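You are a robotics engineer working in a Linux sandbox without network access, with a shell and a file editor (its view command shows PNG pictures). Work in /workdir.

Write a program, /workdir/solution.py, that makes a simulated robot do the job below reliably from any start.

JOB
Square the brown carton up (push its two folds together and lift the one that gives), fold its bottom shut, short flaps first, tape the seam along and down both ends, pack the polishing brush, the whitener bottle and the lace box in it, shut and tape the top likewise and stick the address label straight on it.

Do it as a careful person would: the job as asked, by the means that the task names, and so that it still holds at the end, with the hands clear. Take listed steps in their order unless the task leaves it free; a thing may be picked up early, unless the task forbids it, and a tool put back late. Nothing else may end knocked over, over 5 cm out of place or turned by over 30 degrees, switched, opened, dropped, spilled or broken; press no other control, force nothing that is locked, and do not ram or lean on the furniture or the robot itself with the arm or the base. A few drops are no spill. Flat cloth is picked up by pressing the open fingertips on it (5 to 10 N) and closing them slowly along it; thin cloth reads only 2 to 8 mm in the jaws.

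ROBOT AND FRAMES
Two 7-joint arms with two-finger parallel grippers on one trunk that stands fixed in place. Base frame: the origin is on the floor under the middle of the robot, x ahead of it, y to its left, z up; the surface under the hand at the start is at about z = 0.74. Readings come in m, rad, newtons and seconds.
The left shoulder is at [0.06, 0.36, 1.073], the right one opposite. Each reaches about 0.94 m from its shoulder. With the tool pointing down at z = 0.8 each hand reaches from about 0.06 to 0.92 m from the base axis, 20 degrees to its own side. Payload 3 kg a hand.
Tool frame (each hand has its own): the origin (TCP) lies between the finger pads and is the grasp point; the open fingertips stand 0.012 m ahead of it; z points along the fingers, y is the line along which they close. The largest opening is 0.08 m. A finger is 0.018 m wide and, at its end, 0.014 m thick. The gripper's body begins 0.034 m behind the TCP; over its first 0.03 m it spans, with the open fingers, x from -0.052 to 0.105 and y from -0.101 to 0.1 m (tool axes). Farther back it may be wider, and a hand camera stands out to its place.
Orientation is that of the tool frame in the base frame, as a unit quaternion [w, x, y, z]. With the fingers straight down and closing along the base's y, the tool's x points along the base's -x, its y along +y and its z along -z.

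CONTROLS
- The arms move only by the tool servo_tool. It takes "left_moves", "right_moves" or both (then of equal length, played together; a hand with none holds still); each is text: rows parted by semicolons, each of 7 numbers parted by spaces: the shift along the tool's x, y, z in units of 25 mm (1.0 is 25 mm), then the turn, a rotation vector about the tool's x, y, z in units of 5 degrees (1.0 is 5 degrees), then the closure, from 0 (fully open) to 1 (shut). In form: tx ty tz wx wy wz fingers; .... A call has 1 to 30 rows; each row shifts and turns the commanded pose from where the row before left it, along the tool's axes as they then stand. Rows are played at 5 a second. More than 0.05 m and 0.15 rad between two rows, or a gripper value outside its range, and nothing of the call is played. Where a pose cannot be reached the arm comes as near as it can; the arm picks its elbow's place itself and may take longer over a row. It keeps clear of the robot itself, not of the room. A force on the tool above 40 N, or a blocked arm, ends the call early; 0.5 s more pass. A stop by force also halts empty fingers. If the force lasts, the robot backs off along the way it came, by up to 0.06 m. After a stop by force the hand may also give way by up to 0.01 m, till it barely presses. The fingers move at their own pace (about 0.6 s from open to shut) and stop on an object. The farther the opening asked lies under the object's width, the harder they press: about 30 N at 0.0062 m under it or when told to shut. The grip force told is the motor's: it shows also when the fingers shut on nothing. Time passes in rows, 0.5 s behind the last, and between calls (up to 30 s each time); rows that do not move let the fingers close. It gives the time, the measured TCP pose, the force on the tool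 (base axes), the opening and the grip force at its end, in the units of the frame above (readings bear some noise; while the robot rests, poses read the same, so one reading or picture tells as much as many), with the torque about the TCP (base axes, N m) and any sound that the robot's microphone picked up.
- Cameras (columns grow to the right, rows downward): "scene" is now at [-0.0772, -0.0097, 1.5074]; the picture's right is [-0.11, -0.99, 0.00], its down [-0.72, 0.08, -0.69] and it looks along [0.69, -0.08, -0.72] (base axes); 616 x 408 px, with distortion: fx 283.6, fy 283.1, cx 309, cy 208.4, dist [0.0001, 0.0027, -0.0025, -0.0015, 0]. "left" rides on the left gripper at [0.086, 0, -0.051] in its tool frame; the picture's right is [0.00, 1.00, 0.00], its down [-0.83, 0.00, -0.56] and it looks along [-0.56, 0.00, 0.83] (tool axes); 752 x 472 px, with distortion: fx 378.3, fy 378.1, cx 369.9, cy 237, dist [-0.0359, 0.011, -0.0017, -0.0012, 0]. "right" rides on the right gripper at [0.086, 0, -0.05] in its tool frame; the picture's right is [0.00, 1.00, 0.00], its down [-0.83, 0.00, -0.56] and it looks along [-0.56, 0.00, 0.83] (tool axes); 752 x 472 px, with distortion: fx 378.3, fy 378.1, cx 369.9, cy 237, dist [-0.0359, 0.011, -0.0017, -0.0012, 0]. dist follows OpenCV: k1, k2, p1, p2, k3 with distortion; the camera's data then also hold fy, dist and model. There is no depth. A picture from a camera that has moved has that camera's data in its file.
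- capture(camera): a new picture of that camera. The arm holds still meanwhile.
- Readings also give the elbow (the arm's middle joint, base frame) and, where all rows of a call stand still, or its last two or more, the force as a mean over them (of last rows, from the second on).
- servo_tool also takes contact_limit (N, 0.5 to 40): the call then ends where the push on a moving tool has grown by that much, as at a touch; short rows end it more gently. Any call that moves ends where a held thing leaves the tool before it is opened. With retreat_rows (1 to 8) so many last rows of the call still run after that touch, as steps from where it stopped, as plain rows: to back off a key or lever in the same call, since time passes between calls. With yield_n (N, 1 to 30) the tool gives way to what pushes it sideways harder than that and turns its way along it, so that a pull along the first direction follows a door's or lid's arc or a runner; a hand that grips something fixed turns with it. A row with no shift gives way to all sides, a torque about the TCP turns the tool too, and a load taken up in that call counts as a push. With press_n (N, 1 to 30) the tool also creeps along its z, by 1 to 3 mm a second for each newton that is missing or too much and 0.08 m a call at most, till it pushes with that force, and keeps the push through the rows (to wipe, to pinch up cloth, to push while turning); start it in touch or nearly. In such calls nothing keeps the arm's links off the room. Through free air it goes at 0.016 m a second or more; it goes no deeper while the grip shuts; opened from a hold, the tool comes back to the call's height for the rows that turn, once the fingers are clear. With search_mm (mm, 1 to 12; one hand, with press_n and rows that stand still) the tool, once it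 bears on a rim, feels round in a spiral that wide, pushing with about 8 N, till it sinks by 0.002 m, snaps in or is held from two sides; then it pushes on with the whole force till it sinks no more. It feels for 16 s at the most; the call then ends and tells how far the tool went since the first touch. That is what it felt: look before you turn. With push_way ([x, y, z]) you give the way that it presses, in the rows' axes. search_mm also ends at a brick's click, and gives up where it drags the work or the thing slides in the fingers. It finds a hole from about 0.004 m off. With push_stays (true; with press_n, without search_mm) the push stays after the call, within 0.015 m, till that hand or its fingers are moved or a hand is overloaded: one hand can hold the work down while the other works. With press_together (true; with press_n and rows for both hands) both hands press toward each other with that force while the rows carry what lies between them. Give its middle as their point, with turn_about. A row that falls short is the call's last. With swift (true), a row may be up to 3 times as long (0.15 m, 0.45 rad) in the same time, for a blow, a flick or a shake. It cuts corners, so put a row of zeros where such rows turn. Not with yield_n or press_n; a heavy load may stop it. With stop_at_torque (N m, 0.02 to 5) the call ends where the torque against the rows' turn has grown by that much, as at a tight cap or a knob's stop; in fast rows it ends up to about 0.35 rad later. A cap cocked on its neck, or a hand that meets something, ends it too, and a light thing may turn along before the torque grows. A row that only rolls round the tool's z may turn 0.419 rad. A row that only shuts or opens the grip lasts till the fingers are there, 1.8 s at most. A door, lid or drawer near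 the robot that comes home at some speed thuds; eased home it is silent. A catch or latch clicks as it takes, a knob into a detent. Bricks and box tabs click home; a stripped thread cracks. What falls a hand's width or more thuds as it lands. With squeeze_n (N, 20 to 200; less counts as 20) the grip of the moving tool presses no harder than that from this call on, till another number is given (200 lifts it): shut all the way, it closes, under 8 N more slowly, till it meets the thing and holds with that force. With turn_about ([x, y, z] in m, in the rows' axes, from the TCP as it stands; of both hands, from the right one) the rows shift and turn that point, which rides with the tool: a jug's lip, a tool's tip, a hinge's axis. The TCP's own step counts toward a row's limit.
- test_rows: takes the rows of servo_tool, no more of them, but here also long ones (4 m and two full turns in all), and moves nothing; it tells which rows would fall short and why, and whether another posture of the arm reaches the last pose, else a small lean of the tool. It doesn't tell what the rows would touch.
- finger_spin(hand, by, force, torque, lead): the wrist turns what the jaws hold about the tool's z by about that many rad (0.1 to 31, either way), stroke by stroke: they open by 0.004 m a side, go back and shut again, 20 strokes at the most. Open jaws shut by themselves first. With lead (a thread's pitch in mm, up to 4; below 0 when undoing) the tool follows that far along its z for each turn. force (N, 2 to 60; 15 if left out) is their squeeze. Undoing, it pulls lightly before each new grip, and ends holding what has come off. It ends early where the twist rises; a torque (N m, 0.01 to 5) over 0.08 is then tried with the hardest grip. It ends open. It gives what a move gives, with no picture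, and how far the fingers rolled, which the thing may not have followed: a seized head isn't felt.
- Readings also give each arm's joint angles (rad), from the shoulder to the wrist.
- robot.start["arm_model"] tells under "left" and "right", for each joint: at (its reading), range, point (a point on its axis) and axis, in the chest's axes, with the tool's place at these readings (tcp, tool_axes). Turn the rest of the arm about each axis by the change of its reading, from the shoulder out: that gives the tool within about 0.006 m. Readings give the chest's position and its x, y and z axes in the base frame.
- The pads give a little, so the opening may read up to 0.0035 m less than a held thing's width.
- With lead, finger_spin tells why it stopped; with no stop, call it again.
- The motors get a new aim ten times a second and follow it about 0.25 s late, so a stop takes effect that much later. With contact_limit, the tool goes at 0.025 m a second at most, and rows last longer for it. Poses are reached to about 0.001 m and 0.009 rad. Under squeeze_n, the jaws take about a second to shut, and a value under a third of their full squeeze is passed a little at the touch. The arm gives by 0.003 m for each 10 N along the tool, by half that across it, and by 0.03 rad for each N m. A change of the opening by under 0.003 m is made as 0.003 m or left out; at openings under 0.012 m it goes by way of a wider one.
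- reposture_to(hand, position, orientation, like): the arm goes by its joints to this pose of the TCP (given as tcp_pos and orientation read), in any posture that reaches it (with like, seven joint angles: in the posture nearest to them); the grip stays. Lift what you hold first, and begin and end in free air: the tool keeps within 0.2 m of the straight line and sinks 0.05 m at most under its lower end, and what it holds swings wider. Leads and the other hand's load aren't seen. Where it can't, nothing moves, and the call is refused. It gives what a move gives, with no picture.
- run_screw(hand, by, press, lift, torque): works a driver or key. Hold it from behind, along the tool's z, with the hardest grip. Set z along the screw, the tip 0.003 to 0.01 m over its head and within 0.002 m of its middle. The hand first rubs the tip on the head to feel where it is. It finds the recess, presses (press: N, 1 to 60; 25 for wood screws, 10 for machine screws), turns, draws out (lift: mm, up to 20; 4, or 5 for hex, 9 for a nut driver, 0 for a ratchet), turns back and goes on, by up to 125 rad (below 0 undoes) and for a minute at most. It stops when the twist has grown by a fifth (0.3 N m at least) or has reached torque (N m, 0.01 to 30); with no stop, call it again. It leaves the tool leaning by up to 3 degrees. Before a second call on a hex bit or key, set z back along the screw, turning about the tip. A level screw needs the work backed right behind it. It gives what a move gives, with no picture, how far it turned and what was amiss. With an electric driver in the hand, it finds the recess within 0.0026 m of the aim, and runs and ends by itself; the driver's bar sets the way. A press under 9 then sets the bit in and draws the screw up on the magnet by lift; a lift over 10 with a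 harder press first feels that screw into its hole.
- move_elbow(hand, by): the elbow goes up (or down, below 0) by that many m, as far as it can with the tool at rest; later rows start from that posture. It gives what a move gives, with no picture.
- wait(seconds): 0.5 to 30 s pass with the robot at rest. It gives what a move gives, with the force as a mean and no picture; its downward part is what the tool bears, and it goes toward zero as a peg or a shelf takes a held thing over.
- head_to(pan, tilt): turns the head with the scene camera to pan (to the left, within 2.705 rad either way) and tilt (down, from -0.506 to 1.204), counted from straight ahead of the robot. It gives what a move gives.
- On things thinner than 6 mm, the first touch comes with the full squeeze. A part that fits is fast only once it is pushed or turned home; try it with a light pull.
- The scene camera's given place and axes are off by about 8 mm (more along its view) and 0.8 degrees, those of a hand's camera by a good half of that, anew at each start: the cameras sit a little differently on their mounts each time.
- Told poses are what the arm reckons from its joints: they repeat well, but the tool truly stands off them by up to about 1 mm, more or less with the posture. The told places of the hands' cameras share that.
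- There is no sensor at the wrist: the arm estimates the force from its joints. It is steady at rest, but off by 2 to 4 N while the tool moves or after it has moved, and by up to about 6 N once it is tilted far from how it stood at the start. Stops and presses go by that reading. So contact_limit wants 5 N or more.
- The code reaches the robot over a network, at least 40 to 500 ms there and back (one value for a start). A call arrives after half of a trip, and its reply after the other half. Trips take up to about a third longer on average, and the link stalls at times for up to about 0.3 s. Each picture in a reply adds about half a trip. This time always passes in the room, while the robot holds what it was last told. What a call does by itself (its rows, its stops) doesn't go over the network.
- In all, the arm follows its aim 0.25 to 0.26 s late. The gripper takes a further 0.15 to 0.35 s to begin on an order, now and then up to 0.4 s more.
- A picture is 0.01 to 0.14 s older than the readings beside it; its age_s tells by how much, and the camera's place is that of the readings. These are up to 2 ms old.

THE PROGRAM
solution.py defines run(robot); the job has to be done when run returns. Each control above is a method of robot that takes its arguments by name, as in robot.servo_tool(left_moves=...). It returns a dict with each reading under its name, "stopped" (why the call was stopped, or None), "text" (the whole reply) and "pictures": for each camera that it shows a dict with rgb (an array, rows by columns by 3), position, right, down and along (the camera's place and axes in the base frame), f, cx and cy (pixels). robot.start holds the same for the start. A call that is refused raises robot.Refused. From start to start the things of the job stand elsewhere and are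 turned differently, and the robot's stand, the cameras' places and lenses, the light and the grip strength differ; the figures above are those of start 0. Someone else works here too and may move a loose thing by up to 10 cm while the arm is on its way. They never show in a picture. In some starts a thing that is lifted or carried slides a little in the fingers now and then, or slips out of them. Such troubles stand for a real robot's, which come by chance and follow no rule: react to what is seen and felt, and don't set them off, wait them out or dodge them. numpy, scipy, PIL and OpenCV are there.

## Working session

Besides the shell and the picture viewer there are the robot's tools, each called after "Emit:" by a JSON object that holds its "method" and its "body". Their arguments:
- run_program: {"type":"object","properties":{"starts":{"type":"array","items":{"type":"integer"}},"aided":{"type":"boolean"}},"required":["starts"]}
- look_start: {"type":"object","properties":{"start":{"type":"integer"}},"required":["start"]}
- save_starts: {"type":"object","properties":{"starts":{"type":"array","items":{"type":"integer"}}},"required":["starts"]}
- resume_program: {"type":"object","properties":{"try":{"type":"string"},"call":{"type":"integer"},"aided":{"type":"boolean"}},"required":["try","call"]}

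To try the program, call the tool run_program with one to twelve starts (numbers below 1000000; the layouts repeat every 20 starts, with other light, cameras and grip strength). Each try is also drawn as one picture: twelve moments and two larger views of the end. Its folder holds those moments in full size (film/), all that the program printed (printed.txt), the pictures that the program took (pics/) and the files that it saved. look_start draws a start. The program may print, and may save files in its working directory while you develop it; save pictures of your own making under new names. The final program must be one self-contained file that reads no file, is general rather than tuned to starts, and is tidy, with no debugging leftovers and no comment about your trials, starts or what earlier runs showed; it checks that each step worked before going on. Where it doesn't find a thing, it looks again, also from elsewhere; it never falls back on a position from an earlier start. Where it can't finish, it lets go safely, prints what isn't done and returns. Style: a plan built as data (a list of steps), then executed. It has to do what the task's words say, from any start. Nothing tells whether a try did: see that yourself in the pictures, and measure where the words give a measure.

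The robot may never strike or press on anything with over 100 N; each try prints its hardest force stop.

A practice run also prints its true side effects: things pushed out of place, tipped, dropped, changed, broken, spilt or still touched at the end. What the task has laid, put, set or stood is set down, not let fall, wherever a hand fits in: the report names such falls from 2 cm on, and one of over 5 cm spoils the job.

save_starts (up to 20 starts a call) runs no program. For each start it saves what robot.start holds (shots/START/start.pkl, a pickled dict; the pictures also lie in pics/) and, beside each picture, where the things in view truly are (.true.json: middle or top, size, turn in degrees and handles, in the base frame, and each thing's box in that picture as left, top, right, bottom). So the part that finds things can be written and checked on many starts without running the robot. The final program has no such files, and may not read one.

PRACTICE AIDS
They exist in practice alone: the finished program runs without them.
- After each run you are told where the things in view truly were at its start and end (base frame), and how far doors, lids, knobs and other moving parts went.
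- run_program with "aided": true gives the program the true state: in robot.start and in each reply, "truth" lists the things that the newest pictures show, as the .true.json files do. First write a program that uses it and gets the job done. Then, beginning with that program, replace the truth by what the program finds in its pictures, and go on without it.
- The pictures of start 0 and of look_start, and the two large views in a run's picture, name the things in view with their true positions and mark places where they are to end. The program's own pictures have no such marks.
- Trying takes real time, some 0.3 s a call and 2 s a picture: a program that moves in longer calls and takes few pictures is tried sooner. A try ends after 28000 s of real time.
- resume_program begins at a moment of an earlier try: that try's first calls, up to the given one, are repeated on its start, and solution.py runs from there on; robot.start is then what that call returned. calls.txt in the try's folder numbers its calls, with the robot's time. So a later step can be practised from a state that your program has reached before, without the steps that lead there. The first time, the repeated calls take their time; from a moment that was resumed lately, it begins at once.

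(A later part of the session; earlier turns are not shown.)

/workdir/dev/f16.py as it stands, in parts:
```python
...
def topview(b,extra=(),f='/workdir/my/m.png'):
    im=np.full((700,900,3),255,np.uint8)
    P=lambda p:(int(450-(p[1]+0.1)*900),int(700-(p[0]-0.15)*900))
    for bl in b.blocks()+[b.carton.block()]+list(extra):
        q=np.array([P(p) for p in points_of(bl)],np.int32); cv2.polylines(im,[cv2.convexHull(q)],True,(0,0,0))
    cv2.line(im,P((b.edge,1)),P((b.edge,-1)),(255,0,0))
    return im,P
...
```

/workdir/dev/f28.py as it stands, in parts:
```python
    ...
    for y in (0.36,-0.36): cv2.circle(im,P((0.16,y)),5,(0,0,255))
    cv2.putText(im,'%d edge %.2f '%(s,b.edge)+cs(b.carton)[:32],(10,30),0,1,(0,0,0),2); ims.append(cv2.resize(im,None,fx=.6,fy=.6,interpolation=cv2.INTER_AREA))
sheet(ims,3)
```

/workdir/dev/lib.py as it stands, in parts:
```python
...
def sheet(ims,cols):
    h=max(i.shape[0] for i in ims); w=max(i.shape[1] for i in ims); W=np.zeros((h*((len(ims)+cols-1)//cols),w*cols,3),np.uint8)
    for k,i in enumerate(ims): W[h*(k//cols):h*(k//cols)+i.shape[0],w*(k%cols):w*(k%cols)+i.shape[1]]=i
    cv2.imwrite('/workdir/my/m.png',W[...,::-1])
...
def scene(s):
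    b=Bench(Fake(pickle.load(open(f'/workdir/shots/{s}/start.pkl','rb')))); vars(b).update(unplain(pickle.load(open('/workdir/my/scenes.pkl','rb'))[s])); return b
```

```bash
cd /workdir && cat parts/78_label.py parts/80_plan.py dev/run.py mk.py make.sh dev/ctx.py dev/sub.py
```

```text
def labelling_plan(bench, carton, each):
    """The merit, the hand, and the side of its camera with which the label can be both peeled off and laid on."""
    pose, best = bench.things[LABEL], (0, None, None)
    for hand, camera in itertools.product(HANDS, (1, -1)):
        merit = bench.choose({hand: peeling_ways(pose, camera)}, [*blocks_of(LABEL, pose), carton.block()], [LABEL], each)[0]
        if merit > best[0]:
            merit = min(merit, bench.choose({hand: laying_ways(carton, camera)}, [carton.block()], each=each)[0])
            best = max(best, (merit, hand, camera), key=lambda plan: plan[0])
    return best


def labelling_merit(bench, carton, to_beat, each=20):
    return labelling_plan(bench, carton, each)[0] if LABEL in bench.things else 1


def peel_label(bench):
    if LABEL not in bench.things:
        return
    hands, pose = bench.hands, bench.things[LABEL]
    _, hand, camera = labelling_plan(bench, bench.carton, THOROUGH)
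    if not hand:
        raise Trouble("no hand can bring the label to the carton")
    feeder = blocks_of(LABEL, pose)
    tracks = bench.begin(bench.choose({hand: peeling_ways(pose, camera)}, [*feeder, bench.carton.block()], [LABEL], THOROUGH))
    hands.play(tracks, 1, 2, step=0.015)
    hands.play(tracks, 2, 4, step=0.005, hold=1)
    hands.play(tracks, 4, 5, hold=5, squeeze_n=FIRM)
    if not 0.0001 < hands.gap(hand) < 0.002:
        raise Trouble(f"the {hand} hand missed the label's tab")
    hands.play(tracks, 5, 6, step=0.005)
    hands.play(tracks, 6, step=0.012, hold=1)
    if hands.gap(hand) < 0.0001:
        raise Trouble("the label slipped from the fingers")
    del bench.things[LABEL]
    bench.fixed += feeder
    bench.held[hand], hands.load[hand] = (LABEL, camera, pose), LABEL_LOAD


def lay_label(bench):
    hands = bench.hands
    for hand, (_, camera, _) in list(bench.held.items()):
        tracks = bench.begin(bench.choose({hand: laying_ways(bench.carton, camera)}, [bench.carton.block()], each=THOROUGH))
        hands.play(tracks, 1, 2, step=0.008)
        hands.play(tracks, 2, 6, step=0.004, hold=2)
        hands.play(tracks, 6, 7, hold=3)
        del bench.held[hand]
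        hands.load[hand] = NO_LOAD
        hands.play(tracks, 7, 8, step=0.004, hold=2)
        hands.play(tracks, 8, step=0.015)
    label_on_top(bench)


def label_on_top(bench):
    """The pose of the label where it lies flat on the carton."""
    carton = bench.locate()
    view = bench.view()
    top = shape_of(view, [view.project(np.array([carton.at(x * 0.13, y * 0.095, CARD) for x, y in ((1, 1), (1, -1), (-1, -1), (-1, 1))]))])
    up = RIM[carton.stance] + CARD - TABLE
    kind = Kind([prism(0, 0, LABEL_LENGTH, 0.076, up, up + 0.0005)], white, (carton.yaw,))
    for seen in sightings(view, kind, top & (view.arm_depth > 2)):
        if seen.match > 0.78:
            return seen.pose
    raise Trouble("the label does not lie flat on the carton")


def press_label(bench):
    hands, pose = bench.hands, label_on_top(bench)
    rated = bench.choose_either(dabbing_ways(bench.carton, pose), bulk=[bench.carton.block()], each=THOROUGH)
    (hand, poses), = bench.begin(rated).items()
    height = hands.feel_down(hand, poses[1], 0.008, 0.012)
    dabs = [shifted(dab, (height + up) * Z) for dab in poses[1:-1] for up in (0.008, -0.006, -0.006, -0.006, 0.008)]
    hands.move(hand, *dabs[1:], step=0.005)
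    hands.move(hand, poses[-1], step=0.02)
    if abs(wrap(label_on_top(bench)[2] - bench.carton.yaw, 180)) > 6:
        print("The label sits askew.")


# ---------------------------------------------------------------- the plan

ROOMY, WORKABLE, TRIES = 0.8, 0.2, 5

PLAN = [
    ("find the things", [survey]),
    ("square the carton up", [slide_clear, open_carton, stand_up, true_up]),
    ("fold the bottom shut", [partial(make_room, shutting_merit, ROOMY), fold_short_flaps, fold_long_flaps]),
    ("tape the bottom", [partial(make_room, shutting_merit, WORKABLE), tape_seam]),
    ("turn the carton over", [partial(make_room, turning_merit, ROOMY), turn_over]),
    ("pack the lace box", [partial(make_room, packing_merit, ROOMY), partial(pack, BOX)]),
    ("pack the polishing brush", [partial(make_room, packing_merit, WORKABLE), partial(pack, BRUSH)]),
    ("pack the whitener bottle", [partial(make_room, packing_merit, WORKABLE), partial(pack, BOTTLE)]),
    ("fold the top shut", [partial(make_room, shutting_merit, WORKABLE), fold_short_flaps, fold_long_flaps]),
    ("tape the top", [partial(make_room, shutting_merit, WORKABLE), tape_seam]),
    ("lay the label on", [partial(make_room, labelling_merit, 2 * WORKABLE), peel_label, lay_label]),
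    ("press the label down", [press_label]),
]


def let_go(bench):
    """After a mishap: draws the hands back, sets down what they hold and looks at everything anew."""
    hands = bench.hands
    hands.back_out(bench.held)
    bench.rated = {}
    for hand, (name, _, pose) in list(bench.held.items()):
        if hands.gap(hand) < (0.0001 if name == LABEL else 0.01):
            print(f"The {name} has slipped out of the {hand} hand.")
            del bench.held[hand]
            bench.things[name], hands.load[hand] = pose, NO_LOAD
        elif name != LABEL:
            put_back(bench, hand)
    if bench.carton:
        bench.locate()


def carry_out(bench, text, acts):
    """Does one step of the plan, letting go and beginning it again after a mishap. Tells whether it is done."""
    bench.planner.shunned = {h: [] for h in HANDS}
    for attempt in range(TRIES + 1):
        try:
            if attempt:
                let_go(bench)
            if attempt < TRIES:
                for act in acts:
                    bench.hands.trail = []
                    act(bench)
                return True
        except (Trouble, bench.robot.Refused) as trouble:
            print(f"Trouble while trying to {text}: {trouble}")
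    return False


def run(robot):
    bench = Bench(robot)
    for done, (text, acts) in enumerate(PLAN):
        if not carry_out(bench, text, acts):
            print("Not done: " + "; ".join(text for text, _ in PLAN[done:]))
            return
    print("The carton is packed, taped and labelled.")


# ---- development harness
import pickle,base64,time,traceback,json
np.set_printoptions(precision=3,suppress=True,linewidth=200)
class Proxy:
    def __init__(s,r): s.r=r; s.start=r.start; s.Refused=r.Refused; s.T={}; s.q={}; s.log=open('log.txt','w'); s.ql=open('joints.txt','w'); s.t=r.start.get('time_s',0)
    def __getattr__(s,n):
        f=getattr(s.r,n)
        def g(**k):
            try: o=f(**k)
            except s.Refused as e: print('REFUSED',n,{a:np.round(b,3) if isinstance(b,list) else b for a,b in k.items()},'from',s.q.get(k.get('hand')),e,file=s.log,flush=True); raise
            s.q={h:o.get(h+'_joint angles',s.q.get(h)) for h in HANDS}
            if 'like' in k and np.abs(np.array(k['like'])-s.q[k['hand']]).max()>0.05: print('OTHER POSTURE',np.round(k['like'],2),s.q[k['hand']],file=s.log)
            s.t=o.get('time_s',s.t)
            if n!='capture': print(n,s.t,s.q,file=s.ql,flush=True)
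            if o.get('truth'): s.T={t['name']:t for t in o['truth']}
            extra=[l for l in o['text'].split('\n') if l and not l.startswith(("left","right","chest","head","time_s","truth","stops so far"))]
            print('%.1f'%s.t,n,{a:(b.count(';')+1 if isinstance(b,str) and 'moves' in a else b) for a,b in k.items() if a not in('position','orientation','like')},*('%s p%s F%s g%.1f/%.0f'%(h[0],o.get(h+'_tcp_pos'),o.get(h+'_contact_force'),1000*o.get(h+'_finger_gap',0),o.get(h+'_grasp_force',0)) for h in HANDS if n!='capture'),str(extra)[:300] if n!='capture' else brief(s.T),file=s.log,flush=True)
            return o
        return g
def brief(T):
    c=T.get("brown carton",{})
    return '%s %s/%s '%(c.get('centre'),c.get('yaw'),c.get('tilt'))+" ".join("".join(w[0] for w in n.split()[2:]).upper()+"=%.0f"%t["now"] for n,t in T.items() if ("flap" in n and abs(t["now"])>2) or "left wall" in n)
def cs(c): return c and '%s %.4f %.4f yaw %.1f sh %.1f fl %s'%(c.stance,c.x,c.y,c.yaw,c.shear,np.round(c.flaps))
def plain(v):
    if isinstance(v,tuple) and hasattr(v,'_fields'): return ('NT',type(v).__name__,[plain(x) for x in v])
    if isinstance(v,np.ndarray): return ('A',v.tolist())
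    if isinstance(v,dict): return {k:plain(x) for k,x in v.items()}
    if isinstance(v,list): return [plain(x) for x in v]
    if isinstance(v,tuple): return ('T',[plain(x) for x in v])
    if isinstance(v,np.generic): return v.item()
    return v
def unplain(v):
    if isinstance(v,tuple): return globals()[v[1]](*map(unplain,v[2])) if v[0]=='NT' else np.array(v[1]) if v[0]=='A' else tuple(map(unplain,v[1]))
    if isinstance(v,dict): return {k:unplain(x) for k,x in v.items()}
    if isinstance(v,list): return [unplain(x) for x in v]
    return v
def save(b,k):
    st={a:v for a,v in vars(b).items() if a not in('robot','hands','planner','rated')}
    open('state%02d.txt'%k,'w').write(repr(dict(t=b.robot.t,bench=plain(st),aim=plain(b.hands.aim),load=plain(b.hands.load),model=b.robot.start['arm_model'])))
def restore(robot,S):
    robot.start['arm_model']=S['model']
    if 'left_tcp_pos' not in robot.start or 'chest position' not in robot.start: robot.start.update(robot.wait(seconds=0.5))
    b=Bench(robot); vars(b).update(unplain(S['bench'])); b.hands.aim=unplain(S['aim'])
    b.hands.load={h:(np.array(l[0]).reshape(-1,3),np.array(l[1])) for h,l in unplain(S['load']).items()}
    return b
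_View=View.__init__
def _view(self,picture,mount,balls,n=[0]):
    _View(self,picture,mount,balls); n[0]+=1
    pickle.dump(({k:(cv2.imencode('.png',v)[1] if k=='rgb' else v) for k,v in picture.items()},mount.copy(),balls),open('view%03d.pkl'%n[0],'wb'))
View.__init__=_view
def name_of(act): return act.__name__ if hasattr(act,'__name__') else act.func.__name__
def run(robot):
    robot=Proxy(robot)
    b=restore(robot,STATE) if STATE else Bench(robot)
    def logged(k,act):
        def g(b):
            t0,c0=time.time(),time.process_time()
            print('##',k,name_of(act),file=robot.log,flush=True)
            try: act(b)
            except Exception as e:
                msg=('FAILED',k,name_of(act),'t=%.0f'%robot.t,repr(e)[:200],[f'{f.name}:{f.lineno}' for f in traceback.extract_tb(e.__traceback__)][1:6])
                print(*msg); print(*msg,file=robot.log,flush=True); robot.capture(camera='scene'); raise
            finally: print('#=',k,name_of(act),'t=%.0f real %.0f cpu %.0f'%(robot.t,time.time()-t0,time.process_time()-c0),cs(b.carton),'|',brief(robot.T),file=robot.log,flush=True)
        return g
    for k,(text,acts) in list(enumerate(PLAN))[FIRST:LAST]:
        acts=[logged(k,a) for a in acts]
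        try: ok=carry_out(b,text,acts) if RETRY else ([a(b) for a in acts],True)[1]
        except Exception as e: ok=False; print(repr(e)[:200],[f'{f.name}:{f.lineno}' for f in traceback.extract_tb(e.__traceback__)][-3:])
        if not ok: print('GAVE UP at',k,text); return
        save(b,k+1)
    print('ALL DONE',cs(b.carton),'|',brief(robot.T))
#!/usr/bin/env python3
# mk.py [from RUN] FIRST LAST [retry] [extra.py] : development solution.py
import sys,glob,re,py_compile,os
os.chdir('/workdir'); a=sys.argv[1:]; state='None'
if a[0]=='from':
    run=glob.glob('runs/%s*'%a[1])[0]; a=a[2:]
    state=open(glob.glob(run+'/**/state%02d.txt'%int(a[0]),recursive=True)[0]).read(); t=eval(state)['t']
    L=[l for l in open(run+'/calls.txt') if re.search(r'(?<![\d.])%s(?!\d)'%re.escape('%.1f'%t),l[:40])]
    print(run,t,[l[:60] for l in L])
src=''.join(open(f).read() for f in sorted(glob.glob('parts/[0-8]*.py')))+open('dev/run.py').read()
src+='\nFIRST,LAST,RETRY=%s,%s,%s\nSTATE=%s\n'%(a[0],a[1],'retry' in a,state)
for x in a[2:]:
    if x.endswith('.py'): src+=open(x).read()
open('solution.py','w').write(src); py_compile.compile('solution.py',doraise=True)
#!/bin/sh
# usage: make.sh extra...   concatenates parts and extras into solution.py
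cd /workdir && cat parts/[0-8]*.py "$@" > solution.py && python3 -m py_compile solution.py
#!/usr/bin/env python3
# ctx.py RUN_startS [nth FAILED] [lines before] [after] [width]
import sys,re,glob
a=sys.argv; d=glob.glob('/workdir/runs/%s'%a[1].replace(':','_start'))[0]; L=open(d+'/log.txt').read().split('\n')
n,before,after,w=[int(x) for x in a[2:]]+[0,6,0,210][len(a)-2:]
i=[k for k,l in enumerate(L) if l.startswith('FAILED')][n] if n<50 else next(k for k,l in enumerate(L) if re.match(r'\d+\.\d ',l) and float(l.split()[0])>=n)
for l in L[i-before:i+1+after]:
    l=re.sub(r"'(left|right)_moves': ",lambda m:m[1][0].upper(),l); l=re.sub(r'(\d\.\d{3})\d+',r'\1',l); l=l.replace('servo_tool ','').replace("reposture_to {'hand': ","rp ").replace(', ',' ').replace(' []','').replace("{'camera': ",'').replace('array','')
    print(re.sub(r'(?<![\d.])0\.','.',l)[:w])
import os; os.chdir('/workdir')
def sub(p,a,b,n=1):
    import glob
    p=glob.glob('parts/%s*'%p)[0] if '/' not in p else p
    s=open(p).read(); assert a in s,(p,a); assert n==0 or s.count(a)==n,(p,s.count(a),a); open(p,'w').write(s.replace(a,b))
```

```bash
cd /workdir && for s in 39 46 43 40 48; do echo "== $s"; grep -h '^#=\|^FAILED' runs/072_start$s/log.txt | cut -c1-230 | sed 's/real [0-9]* //' | awk '{print}' | head -32 | cut -c1-200; done 2>&1 | head -120
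```

```text
== 39
#= 0 survey t=62 cpu 13 lying 0.6732 -0.3336 yaw -108.0 sh 2.0 fl [-0.  0.  0. -0.] | [0.699, -0.254, 0.742] -109.0/0 
#= 1 slide_clear t=214 cpu 23 lying 0.6334 -0.3601 yaw -95.4 sh 2.0 fl [-0.  0.  0. -0.] | [0.643, -0.277, 0.742] -96.0/0 
FAILED 1 open_carton t=243 Trouble('stopped in row 6 (left hand): the force on the tool passed its limit at 40 N (the readings are from after the stop); the commanded pose is now the measured one') ['
#= 1 open_carton t=243 cpu 10 lying 0.6337 -0.3571 yaw -95.4 sh 22.0 fl [-0.  0.  0. -0.] | [0.643, -0.277, 0.742] -96.0/0 LW=2
#= 1 slide_clear t=264 cpu 0 lying 0.6335 -0.3611 yaw -95.2 sh 2.0 fl [-0.  0.  0. -0.] | [0.643, -0.277, 0.742] -96.0/0 
#= 1 open_carton t=311 cpu 2 lying 0.6246 -0.3586 yaw -96.1 sh 29.3 fl [-0.  0.  0. -0.] | [0.64, -0.281, 0.742] -95.0/0 
FAILED 1 stand_up t=330 Trouble('the right hand missed the flap') ['stand_up:1753', 'check_pinch:1764']
#= 1 stand_up t=330 cpu 2 bottom up 0.5855 -0.2539 yaw -96.1 sh 30.0 fl [0 0 0 0] | [0.653, -0.287, 0.742] -92.0/0 LW=27
#= 1 slide_clear t=346 cpu 0 lying 0.6487 -0.3650 yaw -92.2 sh 27.1 fl [-0.  0.  0. -0.] | [0.653, -0.287, 0.742] -92.0/0 
#= 1 open_carton t=346 cpu 0 lying 0.6487 -0.3650 yaw -92.2 sh 27.1 fl [-0.  0.  0. -0.] | [0.653, -0.287, 0.742] -92.0/0 
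#= 1 stand_up t=378 cpu 2 bottom up 0.5973 -0.2689 yaw -92.3 sh 35.2 fl [-1.  3.  0.  0.] | [0.547, -0.195, 0.876] -92.0/90 LW=36
#= 1 true_up t=417 cpu 2 bottom up 0.5958 -0.2722 yaw -91.6 sh 89.5 fl [-2. -0.  1.  2.] | [0.507, -0.265, 0.876] -92.0/90 LW=89
FAILED 2 make_room t=476 Trouble('there is no place to work on the carton') ['make_room:1918']
#= 2 make_room t=476 cpu 144 bottom up 0.6238 -0.2009 yaw -100.3 sh 91.3 fl [-0. -1.  1.  1.] | [0.536, -0.184, 0.876] -100.0/90 
FAILED 2 make_room t=476 Trouble('there is no place to work on the carton') ['make_room:1918']
#= 2 make_room t=476 cpu 154 bottom up 0.6236 -0.2005 yaw -100.5 sh 91.6 fl [-1. -1.  1.  1.] | [0.536, -0.184, 0.876] -100.0/90 
FAILED 2 make_room t=476 Trouble('there is no place to work on the carton') ['make_room:1918']
#= 2 make_room t=476 cpu 153 bottom up 0.6241 -0.2004 yaw -100.1 sh 91.6 fl [ 0. -1.  1.  1.] | [0.536, -0.184, 0.876] -100.0/90 
FAILED 2 make_room t=476 Trouble('there is no place to work on the carton') ['make_room:1918']
#= 2 make_room t=476 cpu 141 bottom up 0.6240 -0.2005 yaw -100.4 sh 91.7 fl [-1. -1.  1.  1.] | [0.536, -0.184, 0.876] -100.0/90 
FAILED 2 make_room t=476 Trouble('there is no place to work on the carton') ['make_room:1918']
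#= 2 make_room t=476 cpu 133 bottom up 0.6241 -0.2008 yaw -100.2 sh 91.5 fl [-0. -1.  1.  0.] | [0.536, -0.184, 0.876] -100.0/90 
== 46
#= 0 survey t=38 cpu 8 lying 0.5886 -0.2850 yaw -109.9 sh 2.0 fl [-0.  0.  0. -0.] | [0.619, -0.207, 0.742] -111.0/0 
#= 1 slide_clear t=63 cpu 5 lying 0.5647 -0.2975 yaw -102.2 sh 2.0 fl [-0.  0.  0. -0.] | [0.584, -0.216, 0.742] -103.0/0 
#= 1 open_carton t=105 cpu 2 lying 0.5632 -0.2953 yaw -102.3 sh 25.1 fl [-0.  0.  0. -0.] | [0.582, -0.22, 0.742] -102.0/0 
#= 1 stand_up t=138 cpu 3 bottom up 0.5674 -0.2829 yaw -102.8 sh 23.5 fl [-1.  1.  0.  1.] | [0.549, -0.199, 0.876] -102.0/90 LW=23
FAILED 1 true_up t=138 Trouble('there is no room to square the carton') ['true_up:1811']
#= 1 true_up t=138 cpu 7 bottom up 0.5674 -0.2829 yaw -102.8 sh 23.5 fl [-1.  1.  0.  1.] | [0.549, -0.199, 0.876] -102.0/90 LW=23
#= 1 slide_clear t=148 cpu 0 bottom up 0.5687 -0.2829 yaw -103.0 sh 23.3 fl [2. 1. 0. 2.] | [0.549, -0.199, 0.876] -102.0/90 LW=23
#= 1 open_carton t=148 cpu 0 bottom up 0.5687 -0.2829 yaw -103.0 sh 23.3 fl [2. 1. 0. 2.] | [0.549, -0.199, 0.876] -102.0/90 LW=23
#= 1 stand_up t=148 cpu 0 bottom up 0.5687 -0.2829 yaw -103.0 sh 23.3 fl [2. 1. 0. 2.] | [0.549, -0.199, 0.876] -102.0/90 LW=23
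FAILED 1 true_up t=148 Trouble('there is no room to square the carton') ['true_up:1811']
#= 1 true_up t=148 cpu 8 bottom up 0.5687 -0.2829 yaw -103.0 sh 23.3 fl [2. 1. 0. 2.] | [0.549, -0.199, 0.876] -102.0/90 LW=23
#= 1 slide_clear t=159 cpu 0 bottom up 0.5685 -0.2829 yaw -102.9 sh 23.1 fl [0. 1. 0. 2.] | [0.549, -0.199, 0.876] -102.0/90 LW=23
#= 1 open_carton t=159 cpu 0 bottom up 0.5685 -0.2829 yaw -102.9 sh 23.1 fl [0. 1. 0. 2.] | [0.549, -0.199, 0.876] -102.0/90 LW=23
#= 1 stand_up t=159 cpu 0 bottom up 0.5685 -0.2829 yaw -102.9 sh 23.1 fl [0. 1. 0. 2.] | [0.549, -0.199, 0.876] -102.0/90 LW=23
FAILED 1 true_up t=159 Trouble('there is no room to square the carton') ['true_up:1811']
#= 1 true_up t=159 cpu 8 bottom up 0.5685 -0.2829 yaw -102.9 sh 23.1 fl [0. 1. 0. 2.] | [0.549, -0.199, 0.876] -102.0/90 LW=23
#= 1 slide_clear t=171 cpu 0 bottom up 0.5683 -0.2828 yaw -102.9 sh 23.1 fl [0. 1. 0. 2.] | [0.549, -0.199, 0.876] -102.0/90 LW=23
#= 1 open_carton t=171 cpu 0 bottom up 0.5683 -0.2828 yaw -102.9 sh 23.1 fl [0. 1. 0. 2.] | [0.549, -0.199, 0.876] -102.0/90 LW=23
#= 1 stand_up t=171 cpu 0 bottom up 0.5683 -0.2828 yaw -102.9 sh 23.1 fl [0. 1. 0. 2.] | [0.549, -0.199, 0.876] -102.0/90 LW=23
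FAILED 1 true_up t=171 Trouble('there is no room to square the carton') ['true_up:1811']
#= 1 true_up t=171 cpu 9 bottom up 0.5683 -0.2828 yaw -102.9 sh 23.1 fl [0. 1. 0. 2.] | [0.549, -0.199, 0.876] -102.0/90 LW=23
#= 1 slide_clear t=184 cpu 0 bottom up 0.5682 -0.2828 yaw -102.9 sh 23.1 fl [0. 1. 0. 2.] | [0.549, -0.199, 0.876] -102.0/90 LW=23
#= 1 open_carton t=184 cpu 0 bottom up 0.5682 -0.2828 yaw -102.9 sh 23.1 fl [0. 1. 0. 2.] | [0.549, -0.199, 0.876] -102.0/90 LW=23
#= 1 stand_up t=184 cpu 0 bottom up 0.5682 -0.2828 yaw -102.9 sh 23.1 fl [0. 1. 0. 2.] | [0.549, -0.199, 0.876] -102.0/90 LW=23
FAILED 1 true_up t=184 Trouble('there is no room to square the carton') ['true_up:1811']
#= 1 true_up t=184 cpu 8 bottom up 0.5682 -0.2828 yaw -102.9 sh 23.1 fl [0. 1. 0. 2.] | [0.549, -0.199, 0.876] -102.0/90 LW=23
== 43
#= 0 survey t=33 cpu 7 lying 0.4359 -0.3866 yaw -90.5 sh 2.0 fl [-0. -0.  0. -0.] | [0.44, -0.304, 0.742] -91.0/0 
FAILED 1 slide_clear t=83 Trouble('stopped in row 4 (right hand): the force on the tool passed its limit at 40 N (the readings are from after the stop); the commanded pose is now the measured one') ['
#= 1 slide_clear t=83 cpu 15 lying 0.4192 -0.3514 yaw -40.4 sh 2.0 fl [-0. -0.  0.  0.] | [0.353, -0.299, 0.746] -46.0/2 LW=2
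FAILED 1 slide_clear t=129 Trouble('the arms cannot reach there') ['slide_clear:1713', 'lift_aside:1601', 'put_back:1591', 'take_up:1491']
#= 1 slide_clear t=129 cpu 21 lying 0.4054 -0.3513 yaw -50.1 sh 2.0 fl [ 0. -0.  0.  0.] | [0.358, -0.286, 0.742] -51.0/0 LW=2
#= 1 slide_clear t=169 cpu 4 lying 0.4090 -0.3492 yaw -41.8 sh 2.0 fl [ 0. -0.  0.  0.] | [0.349, -0.296, 0.742] -42.0/0 
#= 1 open_carton t=207 cpu 3 lying 0.4025 -0.3452 yaw -41.5 sh 26.0 fl [ 0. -0.  0.  0.] | [0.351, -0.295, 0.742] -42.0/0 
#= 1 stand_up t=232 cpu 2 bottom up 0.4387 -0.3224 yaw -41.4 sh 34.8 fl [ 1.  1. -0.  2.] | [0.354, -0.313, 0.876] -41.0/90 LW=35
#= 1 true_up t=271 cpu 3 bottom up 0.4373 -0.2975 yaw -41.7 sh 89.3 fl [-0. -4.  0.  5.] | [0.382, -0.362, 0.876] -41.0/90 LW=90
#= 2 make_room t=342 cpu 26 bottom up 0.4387 -0.2390 yaw -129.1 sh 91.1 fl [ 4. -6. -1.  3.] | [0.37, -0.184, 0.876] -130.0/90 LW=90
FAILED 2 fold_short_flaps t=366 Trouble('the arms found no free way') ['fold_short_flaps:1824', 'begin:1497', 'take_up:1492', 'take_up:599', 'fail:433']
#= 2 fold_short_flaps t=366 cpu 7 bottom up 0.4387 -0.2390 yaw -129.1 sh 91.1 fl [ 4. -6. -1.  3.] | [0.37, -0.184, 0.876] -130.0/90 LW=90
#= 2 make_room t=442 cpu 32 bottom up 0.5225 -0.2835 yaw -110.9 sh 88.5 fl [ 5. -0. -2. -1.] | [0.443, -0.25, 0.876] -110.0/90 LW=90
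#= 2 fold_short_flaps t=479 cpu 2 bottom up 0.5221 -0.2853 yaw -110.0 sh 89.3 fl [ 4. 96. -2. 96.] | [0.442, -0.253, 0.876] -110.0/90 RBF=95 LBF=93 LW=89
#= 2 fold_long_flaps t=519 cpu 2 bottom up 0.5253 -0.2813 yaw -109.9 sh 91.8 fl [45. 89. 51. 86.] | [0.441, -0.253, 0.876] -110.0/90 FBF=48 RBF=95 BBF=49 LBF=93 LW=89
#= 3 make_room t=552 cpu 5 bottom up 0.4904 -0.2752 yaw -152.7 sh 89.5 fl [48. 89. 48. 89.] | [0.452, -0.197, 0.876] -153.0/90 BBF=49 RBF=94 FBF=48 LBF=93 LW=91
#= 3 tape_seam t=705 cpu 6 bottom up 0.4886 -0.2755 yaw -153.2 sh 90.0 fl [88. 89. 89. 90.] | [0.452, -0.197, 0.876] -153.0/90 LBF=93 LW=91 BBF=90 FBF=90 RBF=95
#= 4 make_room t=740 cpu 8 bottom up 0.4929 -0.2401 yaw -169.3 sh 90.0 fl [86. 88. 88. 89.] | [0.479, -0.155, 0.876] -170.0/90 BBF=90 RBF=95 FBF=90 LBF=93 LW=91
#= 4 turn_over t=790 cpu 2 upright 0.4890 -0.2414 yaw -169.1 sh 90.0 fl [ 2.  0. -1. -1.] | [0.476, -0.155, 0.792] 11.0/90 LW=91
#= 5 make_room t=880 cpu 59 upright 0.4075 -0.2810 yaw -289.4 sh 90.0 fl [-1.  1.  4. -2.] | [0.49, -0.311, 0.792] -109.0/90 
#= 5 pack t=934 cpu 2 upright 0.4084 -0.2803 yaw -289.6 sh 90.0 fl [-3.  1.  4. -2.] | [0.491, -0.312, 0.792] -110.0/90 
#= 6 make_room t=934 cpu 1 upright 0.4084 -0.2803 yaw -289.6 sh 90.0 fl [-3.  1.  4. -2.] | [0.491, -0.312, 0.792] -110.0/90 
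FAILED 6 pack t=956 Trouble('left hand would fall short: row 9 (row 9: the arm would meet the other arm; short by 0.006 m and 0.0 rad; no clear posture reaches the last pose from here; it does with th
#= 6 pack t=956 cpu 1 upright 0.4084 -0.2803 yaw -289.6 sh 90.0 fl [-3.  1.  4. -2.] | [0.491, -0.312, 0.792] -110.0/90 LW=91 BBF=90 FBF=90 LBF=91 RBF=90
#= 6 make_room t=975 cpu 1 upright 0.4082 -0.2802 yaw -289.6 sh 90.0 fl [-3.  1.  4. -3.] | [0.491, -0.312, 0.792] -110.0/90 
FAILED 6 pack t=998 Trouble('left hand would fall short: row 9 (row 9: the arm would meet the other arm; short by 0.008 m and 0.0 rad; no clear posture reaches the last pose from here; it does with th
#= 6 pack t=998 cpu 1 upright 0.4082 -0.2802 yaw -289.6 sh 90.0 fl [-3.  1.  4. -3.] | [0.491, -0.312, 0.792] -110.0/90 LW=91 BBF=90 FBF=90 LBF=91 RBF=90
#= 6 make_room t=1015 cpu 1 upright 0.4083 -0.2802 yaw -289.5 sh 90.0 fl [-3.  1.  4. -3.] | [0.491, -0.312, 0.792] -110.0/90 
FAILED 6 pack t=1040 Trouble('left hand would fall short: row 9 (row 9: the arm would meet the other arm; short by 0.008 m and 0.0 rad; no clear posture reaches the last pose from here; it does with t
#= 6 pack t=1040 cpu 1 upright 0.4083 -0.2802 yaw -289.5 sh 90.0 fl [-3.  1.  4. -3.] | [0.491, -0.312, 0.792] -110.0/90 LW=91 BBF=90 FBF=90 LBF=91 RBF=90
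#= 6 make_room t=1056 cpu 2 upright 0.4082 -0.2802 yaw -289.5 sh 90.0 fl [-3.  1.  4. -3.] | [0.491, -0.312, 0.792] -110.0/90 
FAILED 6 pack t=1072 Trouble('the left hand missed the polishing brush') ['pack:2066', 'take:1580']
== 40
#= 0 survey t=37 cpu 7 lying 0.5144 -0.3054 yaw -94.8 sh 2.0 fl [-0. -0.  0. -0.] | [0.524, -0.224, 0.742] -93.0/0 
FAILED 1 slide_clear t=54 Trouble('stopped in row 2 (right hand): the force on the tool passed its limit at 42 N (the readings are from after the stop); the commanded pose is now the measured one') ['
#= 1 slide_clear t=54 cpu 3 lying 0.5294 -0.3204 yaw -99.8 sh 2.0 fl [-0. -0.  0. -0.] | [0.529, -0.225, 0.742] -94.0/0 LW=2
FAILED 1 slide_clear t=75 Trouble('stopped in row 2 (right hand): the force on the tool passed its limit at 40 N (the readings are from after the stop); the commanded pose is now the measured one') ['
#= 1 slide_clear t=75 cpu 3 lying 0.5463 -0.3212 yaw -95.4 sh 2.1 fl [-0. -0.  0. -0.] | [0.528, -0.224, 0.742] -94.0/0 LW=2
#= 1 slide_clear t=104 cpu 5 lying 0.5515 -0.3187 yaw -93.8 sh 2.1 fl [-0. -0.  0. -0.] | [0.557, -0.238, 0.742] -94.0/0 
#= 1 open_carton t=141 cpu 2 lying 0.5494 -0.3144 yaw -94.0 sh 24.7 fl [-0. -0.  0. -0.] | [0.556, -0.239, 0.742] -94.0/0 
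#= 1 stand_up t=172 cpu 5 bottom up 0.5024 -0.2643 yaw -93.6 sh 34.5 fl [-2.  2. -0.  1.] | [0.454, -0.193, 0.876] -94.0/90 LW=35
#= 1 true_up t=207 cpu 3 bottom up 0.5054 -0.2634 yaw -94.1 sh 90.1 fl [2. 0. 0. 2.] | [0.416, -0.259, 0.876] -93.0/90 LW=90
#= 2 make_room t=264 cpu 25 bottom up 0.5335 -0.1974 yaw -148.8 sh 89.1 fl [ 3.  3. -0.  1.] | [0.487, -0.123, 0.876] -149.0/90 
#= 2 fold_short_flaps t=304 cpu 2 bottom up 0.5323 -0.1952 yaw -148.4 sh 89.1 fl [ 3. 92. -2. 95.] | [0.488, -0.122, 0.876] -148.0/90 RBF=93 LBF=94
#= 2 fold_long_flaps t=334 cpu 2 bottom up 0.5318 -0.1962 yaw -148.9 sh 88.2 fl [48. 92. 52. 93.] | [0.488, -0.122, 0.876] -148.0/90 BBF=50 RBF=93 FBF=47 LBF=93
#= 3 make_room t=334 cpu 0 bottom up 0.5318 -0.1962 yaw -148.9 sh 88.2 fl [48. 92. 52. 93.] | [0.488, -0.122, 0.876] -148.0/90 BBF=50 RBF=93 FBF=47 LBF=93
FAILED 3 tape_seam t=352 Trouble('stopped in row 8 (right hand): the held thing left the tool; the commanded pose is now the measured one') ['tape_seam:1952', 'take:1583', 'shift:451', 'move:448', 'fo
#= 3 tape_seam t=352 cpu 1 bottom up 0.5318 -0.1962 yaw -148.9 sh 88.2 fl [48. 92. 52. 93.] | [0.488, -0.122, 0.876] -148.0/90 BBF=50
#= 3 make_room t=363 cpu 1 bottom up 0.5319 -0.1962 yaw -148.9 sh 88.2 fl [48. 94. 52. 94.] | [0.488, -0.122, 0.876] -148.0/90 BBF=50 RBF=93 FBF=47 LBF=93
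#= 3 tape_seam t=499 cpu 6 bottom up 0.5314 -0.1976 yaw -148.1 sh 90.0 fl [87. 88. 89. 90.] | [0.49, -0.124, 0.876] -148.0/90 LBF=93 LW=88 FBF=90 BBF=90 RBF=93
#= 4 make_room t=499 cpu 0 bottom up 0.5314 -0.1976 yaw -148.1 sh 90.0 fl [87. 88. 89. 90.] | [0.49, -0.124, 0.876] -148.0/90 LBF=93 LW=88 FBF=90 BBF=90 RBF=93
#= 4 turn_over t=545 cpu 2 upright 0.5311 -0.1985 yaw -147.7 sh 90.0 fl [1. 3. 1. 0.] | [0.482, -0.127, 0.792] 32.0/90 LW=88
#= 5 make_room t=545 cpu 15 upright 0.5311 -0.1985 yaw -147.7 sh 90.0 fl [1. 3. 1. 0.] | [0.482, -0.127, 0.792] 32.0/90 LW=88
FAILED 5 pack t=576 Trouble('stopped in row 6 (left hand): the held thing left the tool; the commanded pose is now the measured one') ['pack:2066', 'take:1583', 'shift:451', 'move:448', 'follow:425']
#= 5 pack t=576 cpu 1 upright 0.5311 -0.1985 yaw -147.7 sh 90.0 fl [1. 3. 1. 0.] | [0.482, -0.127, 0.792] 32.0/90 FBF=90 RBF=90
#= 5 make_room t=585 cpu 15 upright 0.5311 -0.1988 yaw -147.7 sh 90.1 fl [0. 3. 1. 0.] | [0.482, -0.127, 0.792] 32.0/90 LW=88
#= 5 pack t=647 cpu 3 upright 0.5309 -0.1974 yaw -147.4 sh 90.1 fl [-0.  3.  2.  1.] | [0.481, -0.126, 0.792] 32.0/90 LW=88
#= 6 make_room t=647 cpu 2 upright 0.5309 -0.1974 yaw -147.4 sh 90.1 fl [-0.  3.  2.  1.] | [0.481, -0.126, 0.792] 32.0/90 LW=88
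#= 6 pack t=717 cpu 4 upright 0.5298 -0.2025 yaw -145.7 sh 90.2 fl [ 1.  3. -1.  1.] | [0.477, -0.132, 0.792] 34.0/90 LW=88
#= 7 make_room t=717 cpu 2 upright 0.5298 -0.2025 yaw -145.7 sh 90.2 fl [ 1.  3. -1.  1.] | [0.477, -0.132, 0.792] 34.0/90 LW=88
#= 7 pack t=772 cpu 3 upright 0.5293 -0.2023 yaw -145.5 sh 90.2 fl [-1.  3. -1. -1.] | [0.477, -0.132, 0.792] 34.0/90 LW=88
#= 8 make_room t=772 cpu 1 upright 0.5293 -0.2023 yaw -145.5 sh 90.2 fl [-1.  3. -1. -1.] | [0.477, -0.132, 0.792] 34.0/90 LW=88
FAILED 8 fold_short_flaps t=800 Trouble('something is in the way of a short flap') ['fold_short_flaps:1831']
#= 8 fold_short_flaps t=800 cpu 1 upright 0.5293 -0.2023 yaw -145.5 sh 90.2 fl [-1. 96. -1. 96.] | [0.487, -0.127, 0.792] 34.0/90 RTF=135 LW=88 LTF=168 RBF=90 LBF=90 FBF=90 BBF=90
#= 8 make_room t=817 cpu 1 upright 0.5379 -0.1966 yaw -145.8 sh 90.3 fl [  2. 102.  -1.  91.] | [0.487, -0.127, 0.792] 34.0/90 LTF=102 LW=88
== 48
#= 0 survey t=39 cpu 7 lying 0.4750 -0.2914 yaw -119.0 sh 2.0 fl [-0.  0.  0. -0.] | [0.516, -0.218, 0.742] -120.0/0 
FAILED 1 slide_clear t=330 Trouble('there is no room to open the carton') ['slide_clear:1725']
#= 1 slide_clear t=330 cpu 135 lying 0.4336 -0.2881 yaw -49.4 sh 2.0 fl [-0.  0.  0.  0.] | [0.381, -0.225, 0.742] -50.0/0 
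```

```bash
cd /workdir && cat dev/f34.py dev/dry.py dev/bg.sh; nproc; free -g | head -2
```

```text
exec(open('/workdir/dev/lib.py').read())
exec(open('/workdir/dev/f16.py').read().split("if __name__")[0].split('\n',1)[1])
ims=[]
for a in sys.argv[1:]:
    run,s,k=a.split(':'); b=scene(int(s)%20)
    if run=='dry': vars(b).update(unplain(pickle.load(open(f'/workdir/my/dry{s}_{k}.pkl','rb'))))
    elif run: vars(b).update(state(f'{run}_start{s}',int(k)))
    im,P=topview(b)
    for y in (0.36,-0.36): cv2.circle(im,P((0.16,y)),5,(0,0,255))
    cv2.putText(im,'%s edge %.2f '%(a,b.edge)+cs(b.carton)[:32],(10,30),0,0.9,(0,0,0),2); ims.append(cv2.resize(im,None,fx=.5,fy=.5,interpolation=cv2.INTER_AREA))
sheet(ims,3)
# dry.py layouts... : the whole plan with kinematics only
exec(open('/workdir/dev/lib.py').read())
import os,io,contextlib
class Refused(Exception): pass
def dry(s,first=1,last=12,b=None):
    b=b or scene(s); H=b.hands; b.robot.Refused=Refused; b.robot.log=open(os.devnull,'w'); out=[]
    Q={h:H.parkings(h)[0] for h in HANDS}
    def fk(h): _,_,p,R=b.planner.arms[h].forward(Q[h][None]); return Pose(p[0],R[0],H.aim[h].gap)
    H.pose=fk; H.posture=lambda h:Q[h]; H.wait=lambda t:None; H.force=lambda h:np.zeros(3)
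    for h in HANDS: H.aim[h]=fk(h)._replace(gap=OPEN)
    def gap(h):
        if H.aim[h].gap>0: return H.aim[h].gap
        if h in b.held: return 0.0003 if b.held[h][0]==LABEL else b.held[h][1].width
        p=H.aim[h].p
        for n,t in b.things.items():
            if n==LABEL:
                if math.dist(p[:2],t[:2])<0.06 and p[2]<1.01 and abs(H.aim[h].R[2,2])<0.8: return 0.0003
            elif math.dist(p[:2],t[:2])<(0.06 if n==GUN else 0.02) and p[2]<0.82: return GRIPS[n][0].width
        return 0.003
    H.gap=gap
    def follow(tracks,step=0.04,swing=0.13,hold=0,**o):
        for goals in zip(*tracks.values()):
            legs={h:(H.aim[h],g,Rotation.from_matrix(H.aim[h].R.T@g.R).as_rotvec()) for h,g in zip(tracks,goals)}
            n=max(math.ceil(max(np.linalg.norm(g.p-a.p)/0.03,np.linalg.norm(w)/0.13,0.5)) for a,g,w in legs.values())
            for k in np.arange(1,n+1)/n:
                H.trail.append(dict(H.aim))
                for h,(a,g,w) in legs.items():
                    P=Pose(a.p+(g.p-a.p)*k,a.R@Rotation.from_rotvec(w*k).as_matrix(),g.gap)
                    q,miss=b.planner.arms[h].solve(Q[h][None],P.p[None],P.R[None],4)
                    if miss[0]>0.003: H.fail({h:Q[h]},h+' out of reach')
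                    Q[h]=q[0]; H.aim[h]=P
                room=min(H.rooms(h,Q[h][None],Q[OTHER[h]],[]).min() for h in HANDS)
                if room<-0.015: H.fail({h:Q[h] for h in tracks},'meets the robot %.3f'%room)
        return False
    def swing(h,end,pose=None): Q[h]=end; H.aim[h]=(pose or fk(h))._replace(gap=H.aim[h].gap); return True
    H.follow=follow; H.swing=swing; H.feel_down=lambda h,pose,a,bl:(follow({h:[pose]}),0.006*(abs(pose.R[2,2])<0.8))[1]
    def locate(): H.park(b.everything()); b.maybe=[b.carton]; return b.carton
    b.locate=locate; b.recheck=lambda:None; b.view=lambda c='scene':None
    b.sight=lambda v,n,near=None,seen=0:Sighting(b.things[n].copy(),None,None,1,1)
    tu=b.take_up
    def take_up(rated,busy=None): out.append('%.1f'%rated[0]); return tu(rated,busy)
    b.take_up=take_up
    g=globals()
    def check_tape(bench):
        for way in (1,-1): bench.take_up(bench.choose_either(inspecting_ways(bench.carton,way),bulk=[bench.carton.block()]))
    def press_down(bench,choice):
        H.grip({'left':choice.way.poses[0].gap}); hover,*down=bench.take_up((choice.merit,{'left':choice}),busy='right')['left']; H.move('left',*down); return hover
    g.setdefault('_slide_free',slide_aside); H.rehearse=lambda t:None; H.torque=lambda h:np.zeros(3)
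    def slide(bench,rated):
        P=next(iter(rated[1].values())).way.poses; g['_slide_free'](bench,rated); name=min((n for n in GOODS if n in b.things),key=lambda n:math.dist(b.things[n][:2],P[1].p[:2]))
        b.things[name]=b.things[name]+(P[2].p-P[1].p)*(1,1,0); out.append('slid')
    g.update(check_tape=check_tape,press_down=press_down,slide_aside=slide,label_on_top=lambda bench:vec(*bench.locate().at(0,-0.041,0)[:2],bench.carton.yaw))
    t00=time.process_time(); ok=True
    for k,(text,acts) in list(enumerate(PLAN))[first:last]:
        def wrapd(act):
            def f(b):
                c=b.carton; t0=time.process_time(); act(b); name=getattr(act,'__name__',None) or act.func.__name__
                if name in('make_room','slide_clear') and c is not b.carton: out.append('@(%.2f %.2f %.0f)'%(b.carton.x,b.carton.y,wrap(b.carton.yaw,180)))
                if time.process_time()-t0>15: out.append('%ds'%(time.process_time()-t0))
            return f
        out.append('|%d'%k); buf=io.StringIO()
        with contextlib.redirect_stdout(buf): ok=carry_out(b,text,[wrapd(a) for a in acts])
        if buf.getvalue(): out.append(str([l.split(': ',1)[-1][:44] for l in buf.getvalue().strip().split('\n')][:3]))
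        if not ok: break
        pickle.dump(plain({a:v for a,v in vars(b).items() if a in('mounts','table','fixed','carton','maybe','things','held','homes')}),open(f'/workdir/my/dry{s}_{k+1}.pkl','wb'))
    # the weakest merit of each step only
    line=[];low=None
    for w in out:
        if w[0].isdigit() and w[-1]!='s': low=min(low or 9,float(w))
        else:
            if w[0]=='|' and low is not None: line.append('%.1f'%low); low=None
            line.append(w)
    print(s,'OK' if ok else 'FAIL','%ds'%(time.process_time()-t00),' '.join(line).replace('| ','|'),low,flush=True)
def dried(s,k):
    b=scene(s); vars(b).update(unplain(pickle.load(open(f'/workdir/my/dry{s}_{k}.pkl','rb')))); return b
if __name__=='__main__':
    for s in sys.argv[1:]:
        s,_,k=s.partition(':')
        dry(int(s),int(k),b=dried(int(s),int(k))) if k else dry(int(s))
#!/bin/bash
# bg.sh script args... : two at a time, output in my/bg.txt
export OMP_NUM_THREADS=1 OPENBLAS_NUM_THREADS=1; f=$1; shift; : > /workdir/my/bg.txt
printf '%s\n' ${@:-$(seq 0 19)} | xargs -P2 -I{} sh -c "timeout 900 python3 $f {} >> /workdir/my/bg.txt 2>&1 || echo {} TIMEOUT/CRASH >> /workdir/my/bg.txt"; sort -s -n -k1,1 /workdir/my/bg.txt
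2
               total        used        free      shared  buff/cache   available
Mem:               3           0           3           0           0           3
```

```bash
cd /workdir && cat dev/f16.py | head -30; cat > dev/f36.py <<'E'
exec(open('/workdir/dev/lib.py').read())
exec(open('/workdir/dev/f16.py').read().split("if __name__")[0].split('\n',1)[1])
ims=[]
for s in range(20):
    b=scene(s); im,P=topview(b)
    for y in (0.36,-0.36): cv2.circle(im,P((0.16,y)),5,(0,0,255))
    cv2.putText(im,'%d edge %.2f '%(s,b.edge),(10,40),0,1.4,(0,0,0),3); ims.append(cv2.resize(im,None,fx=.3,fy=.3,interpolation=cv2.INTER_AREA))
sheet(ims,4)
E
python3 dev/f36.py
```

```text
exec(open('/workdir/dev/lib.py').read())
def bench_of(run,k,s):
    b=scene(s); vars(b).update(state(run,k)); return b
def topview(b,extra=(),f='/workdir/my/m.png'):
    im=np.full((700,900,3),255,np.uint8)
    P=lambda p:(int(450-(p[1]+0.1)*900),int(700-(p[0]-0.15)*900))
    for bl in b.blocks()+[b.carton.block()]+list(extra):
        q=np.array([P(p) for p in points_of(bl)],np.int32); cv2.polylines(im,[cv2.convexHull(q)],True,(0,0,0))
    cv2.line(im,P((b.edge,1)),P((b.edge,-1)),(255,0,0))
    return im,P
if __name__=='__main__':
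    b=bench_of('050',13,5); print(b.things,cs(b.carton),b.edge)
    im,P=topview(b)
    for hand in HANDS:
        print(hand,b.choose({hand:stowing_ways(b.carton,BRUSH)},each=60)[0])
        for far in (0.03,0.045,0.06,0.08,0.11):
          row=[]
          for way in range(0,360,30):
            pose=b.things[BRUSH]; by=far*heading(pose[2]+way)
            block,=blocks_of(BRUSH,pose); others=b.blocks(BRUSH)+[b.carton.block()]
            swept = np.concatenate([points_of(block) + k * by for k in (0.3, 0.6, 1)])
            c=clearance(swept,0.0,others); e=swept[:,0].min()-b.edge
            ch=b.planner.rate(hand,fetching_ways(pose+by,GRIPS[BRUSH]),b.blocks(BRUSH),each=30)
            best=max([(round(min(c_.merit,1),1),round(1000*clearance(*c_.balls,[b.carton.block()]).min())) for c_ in ch],default=(0,0))
            row.append('%3d/%3d %s'%(c*1000,e*1000,best))
          print(far,' | '.join(row))
    cv2.imwrite('/workdir/my/m.png',im)
```

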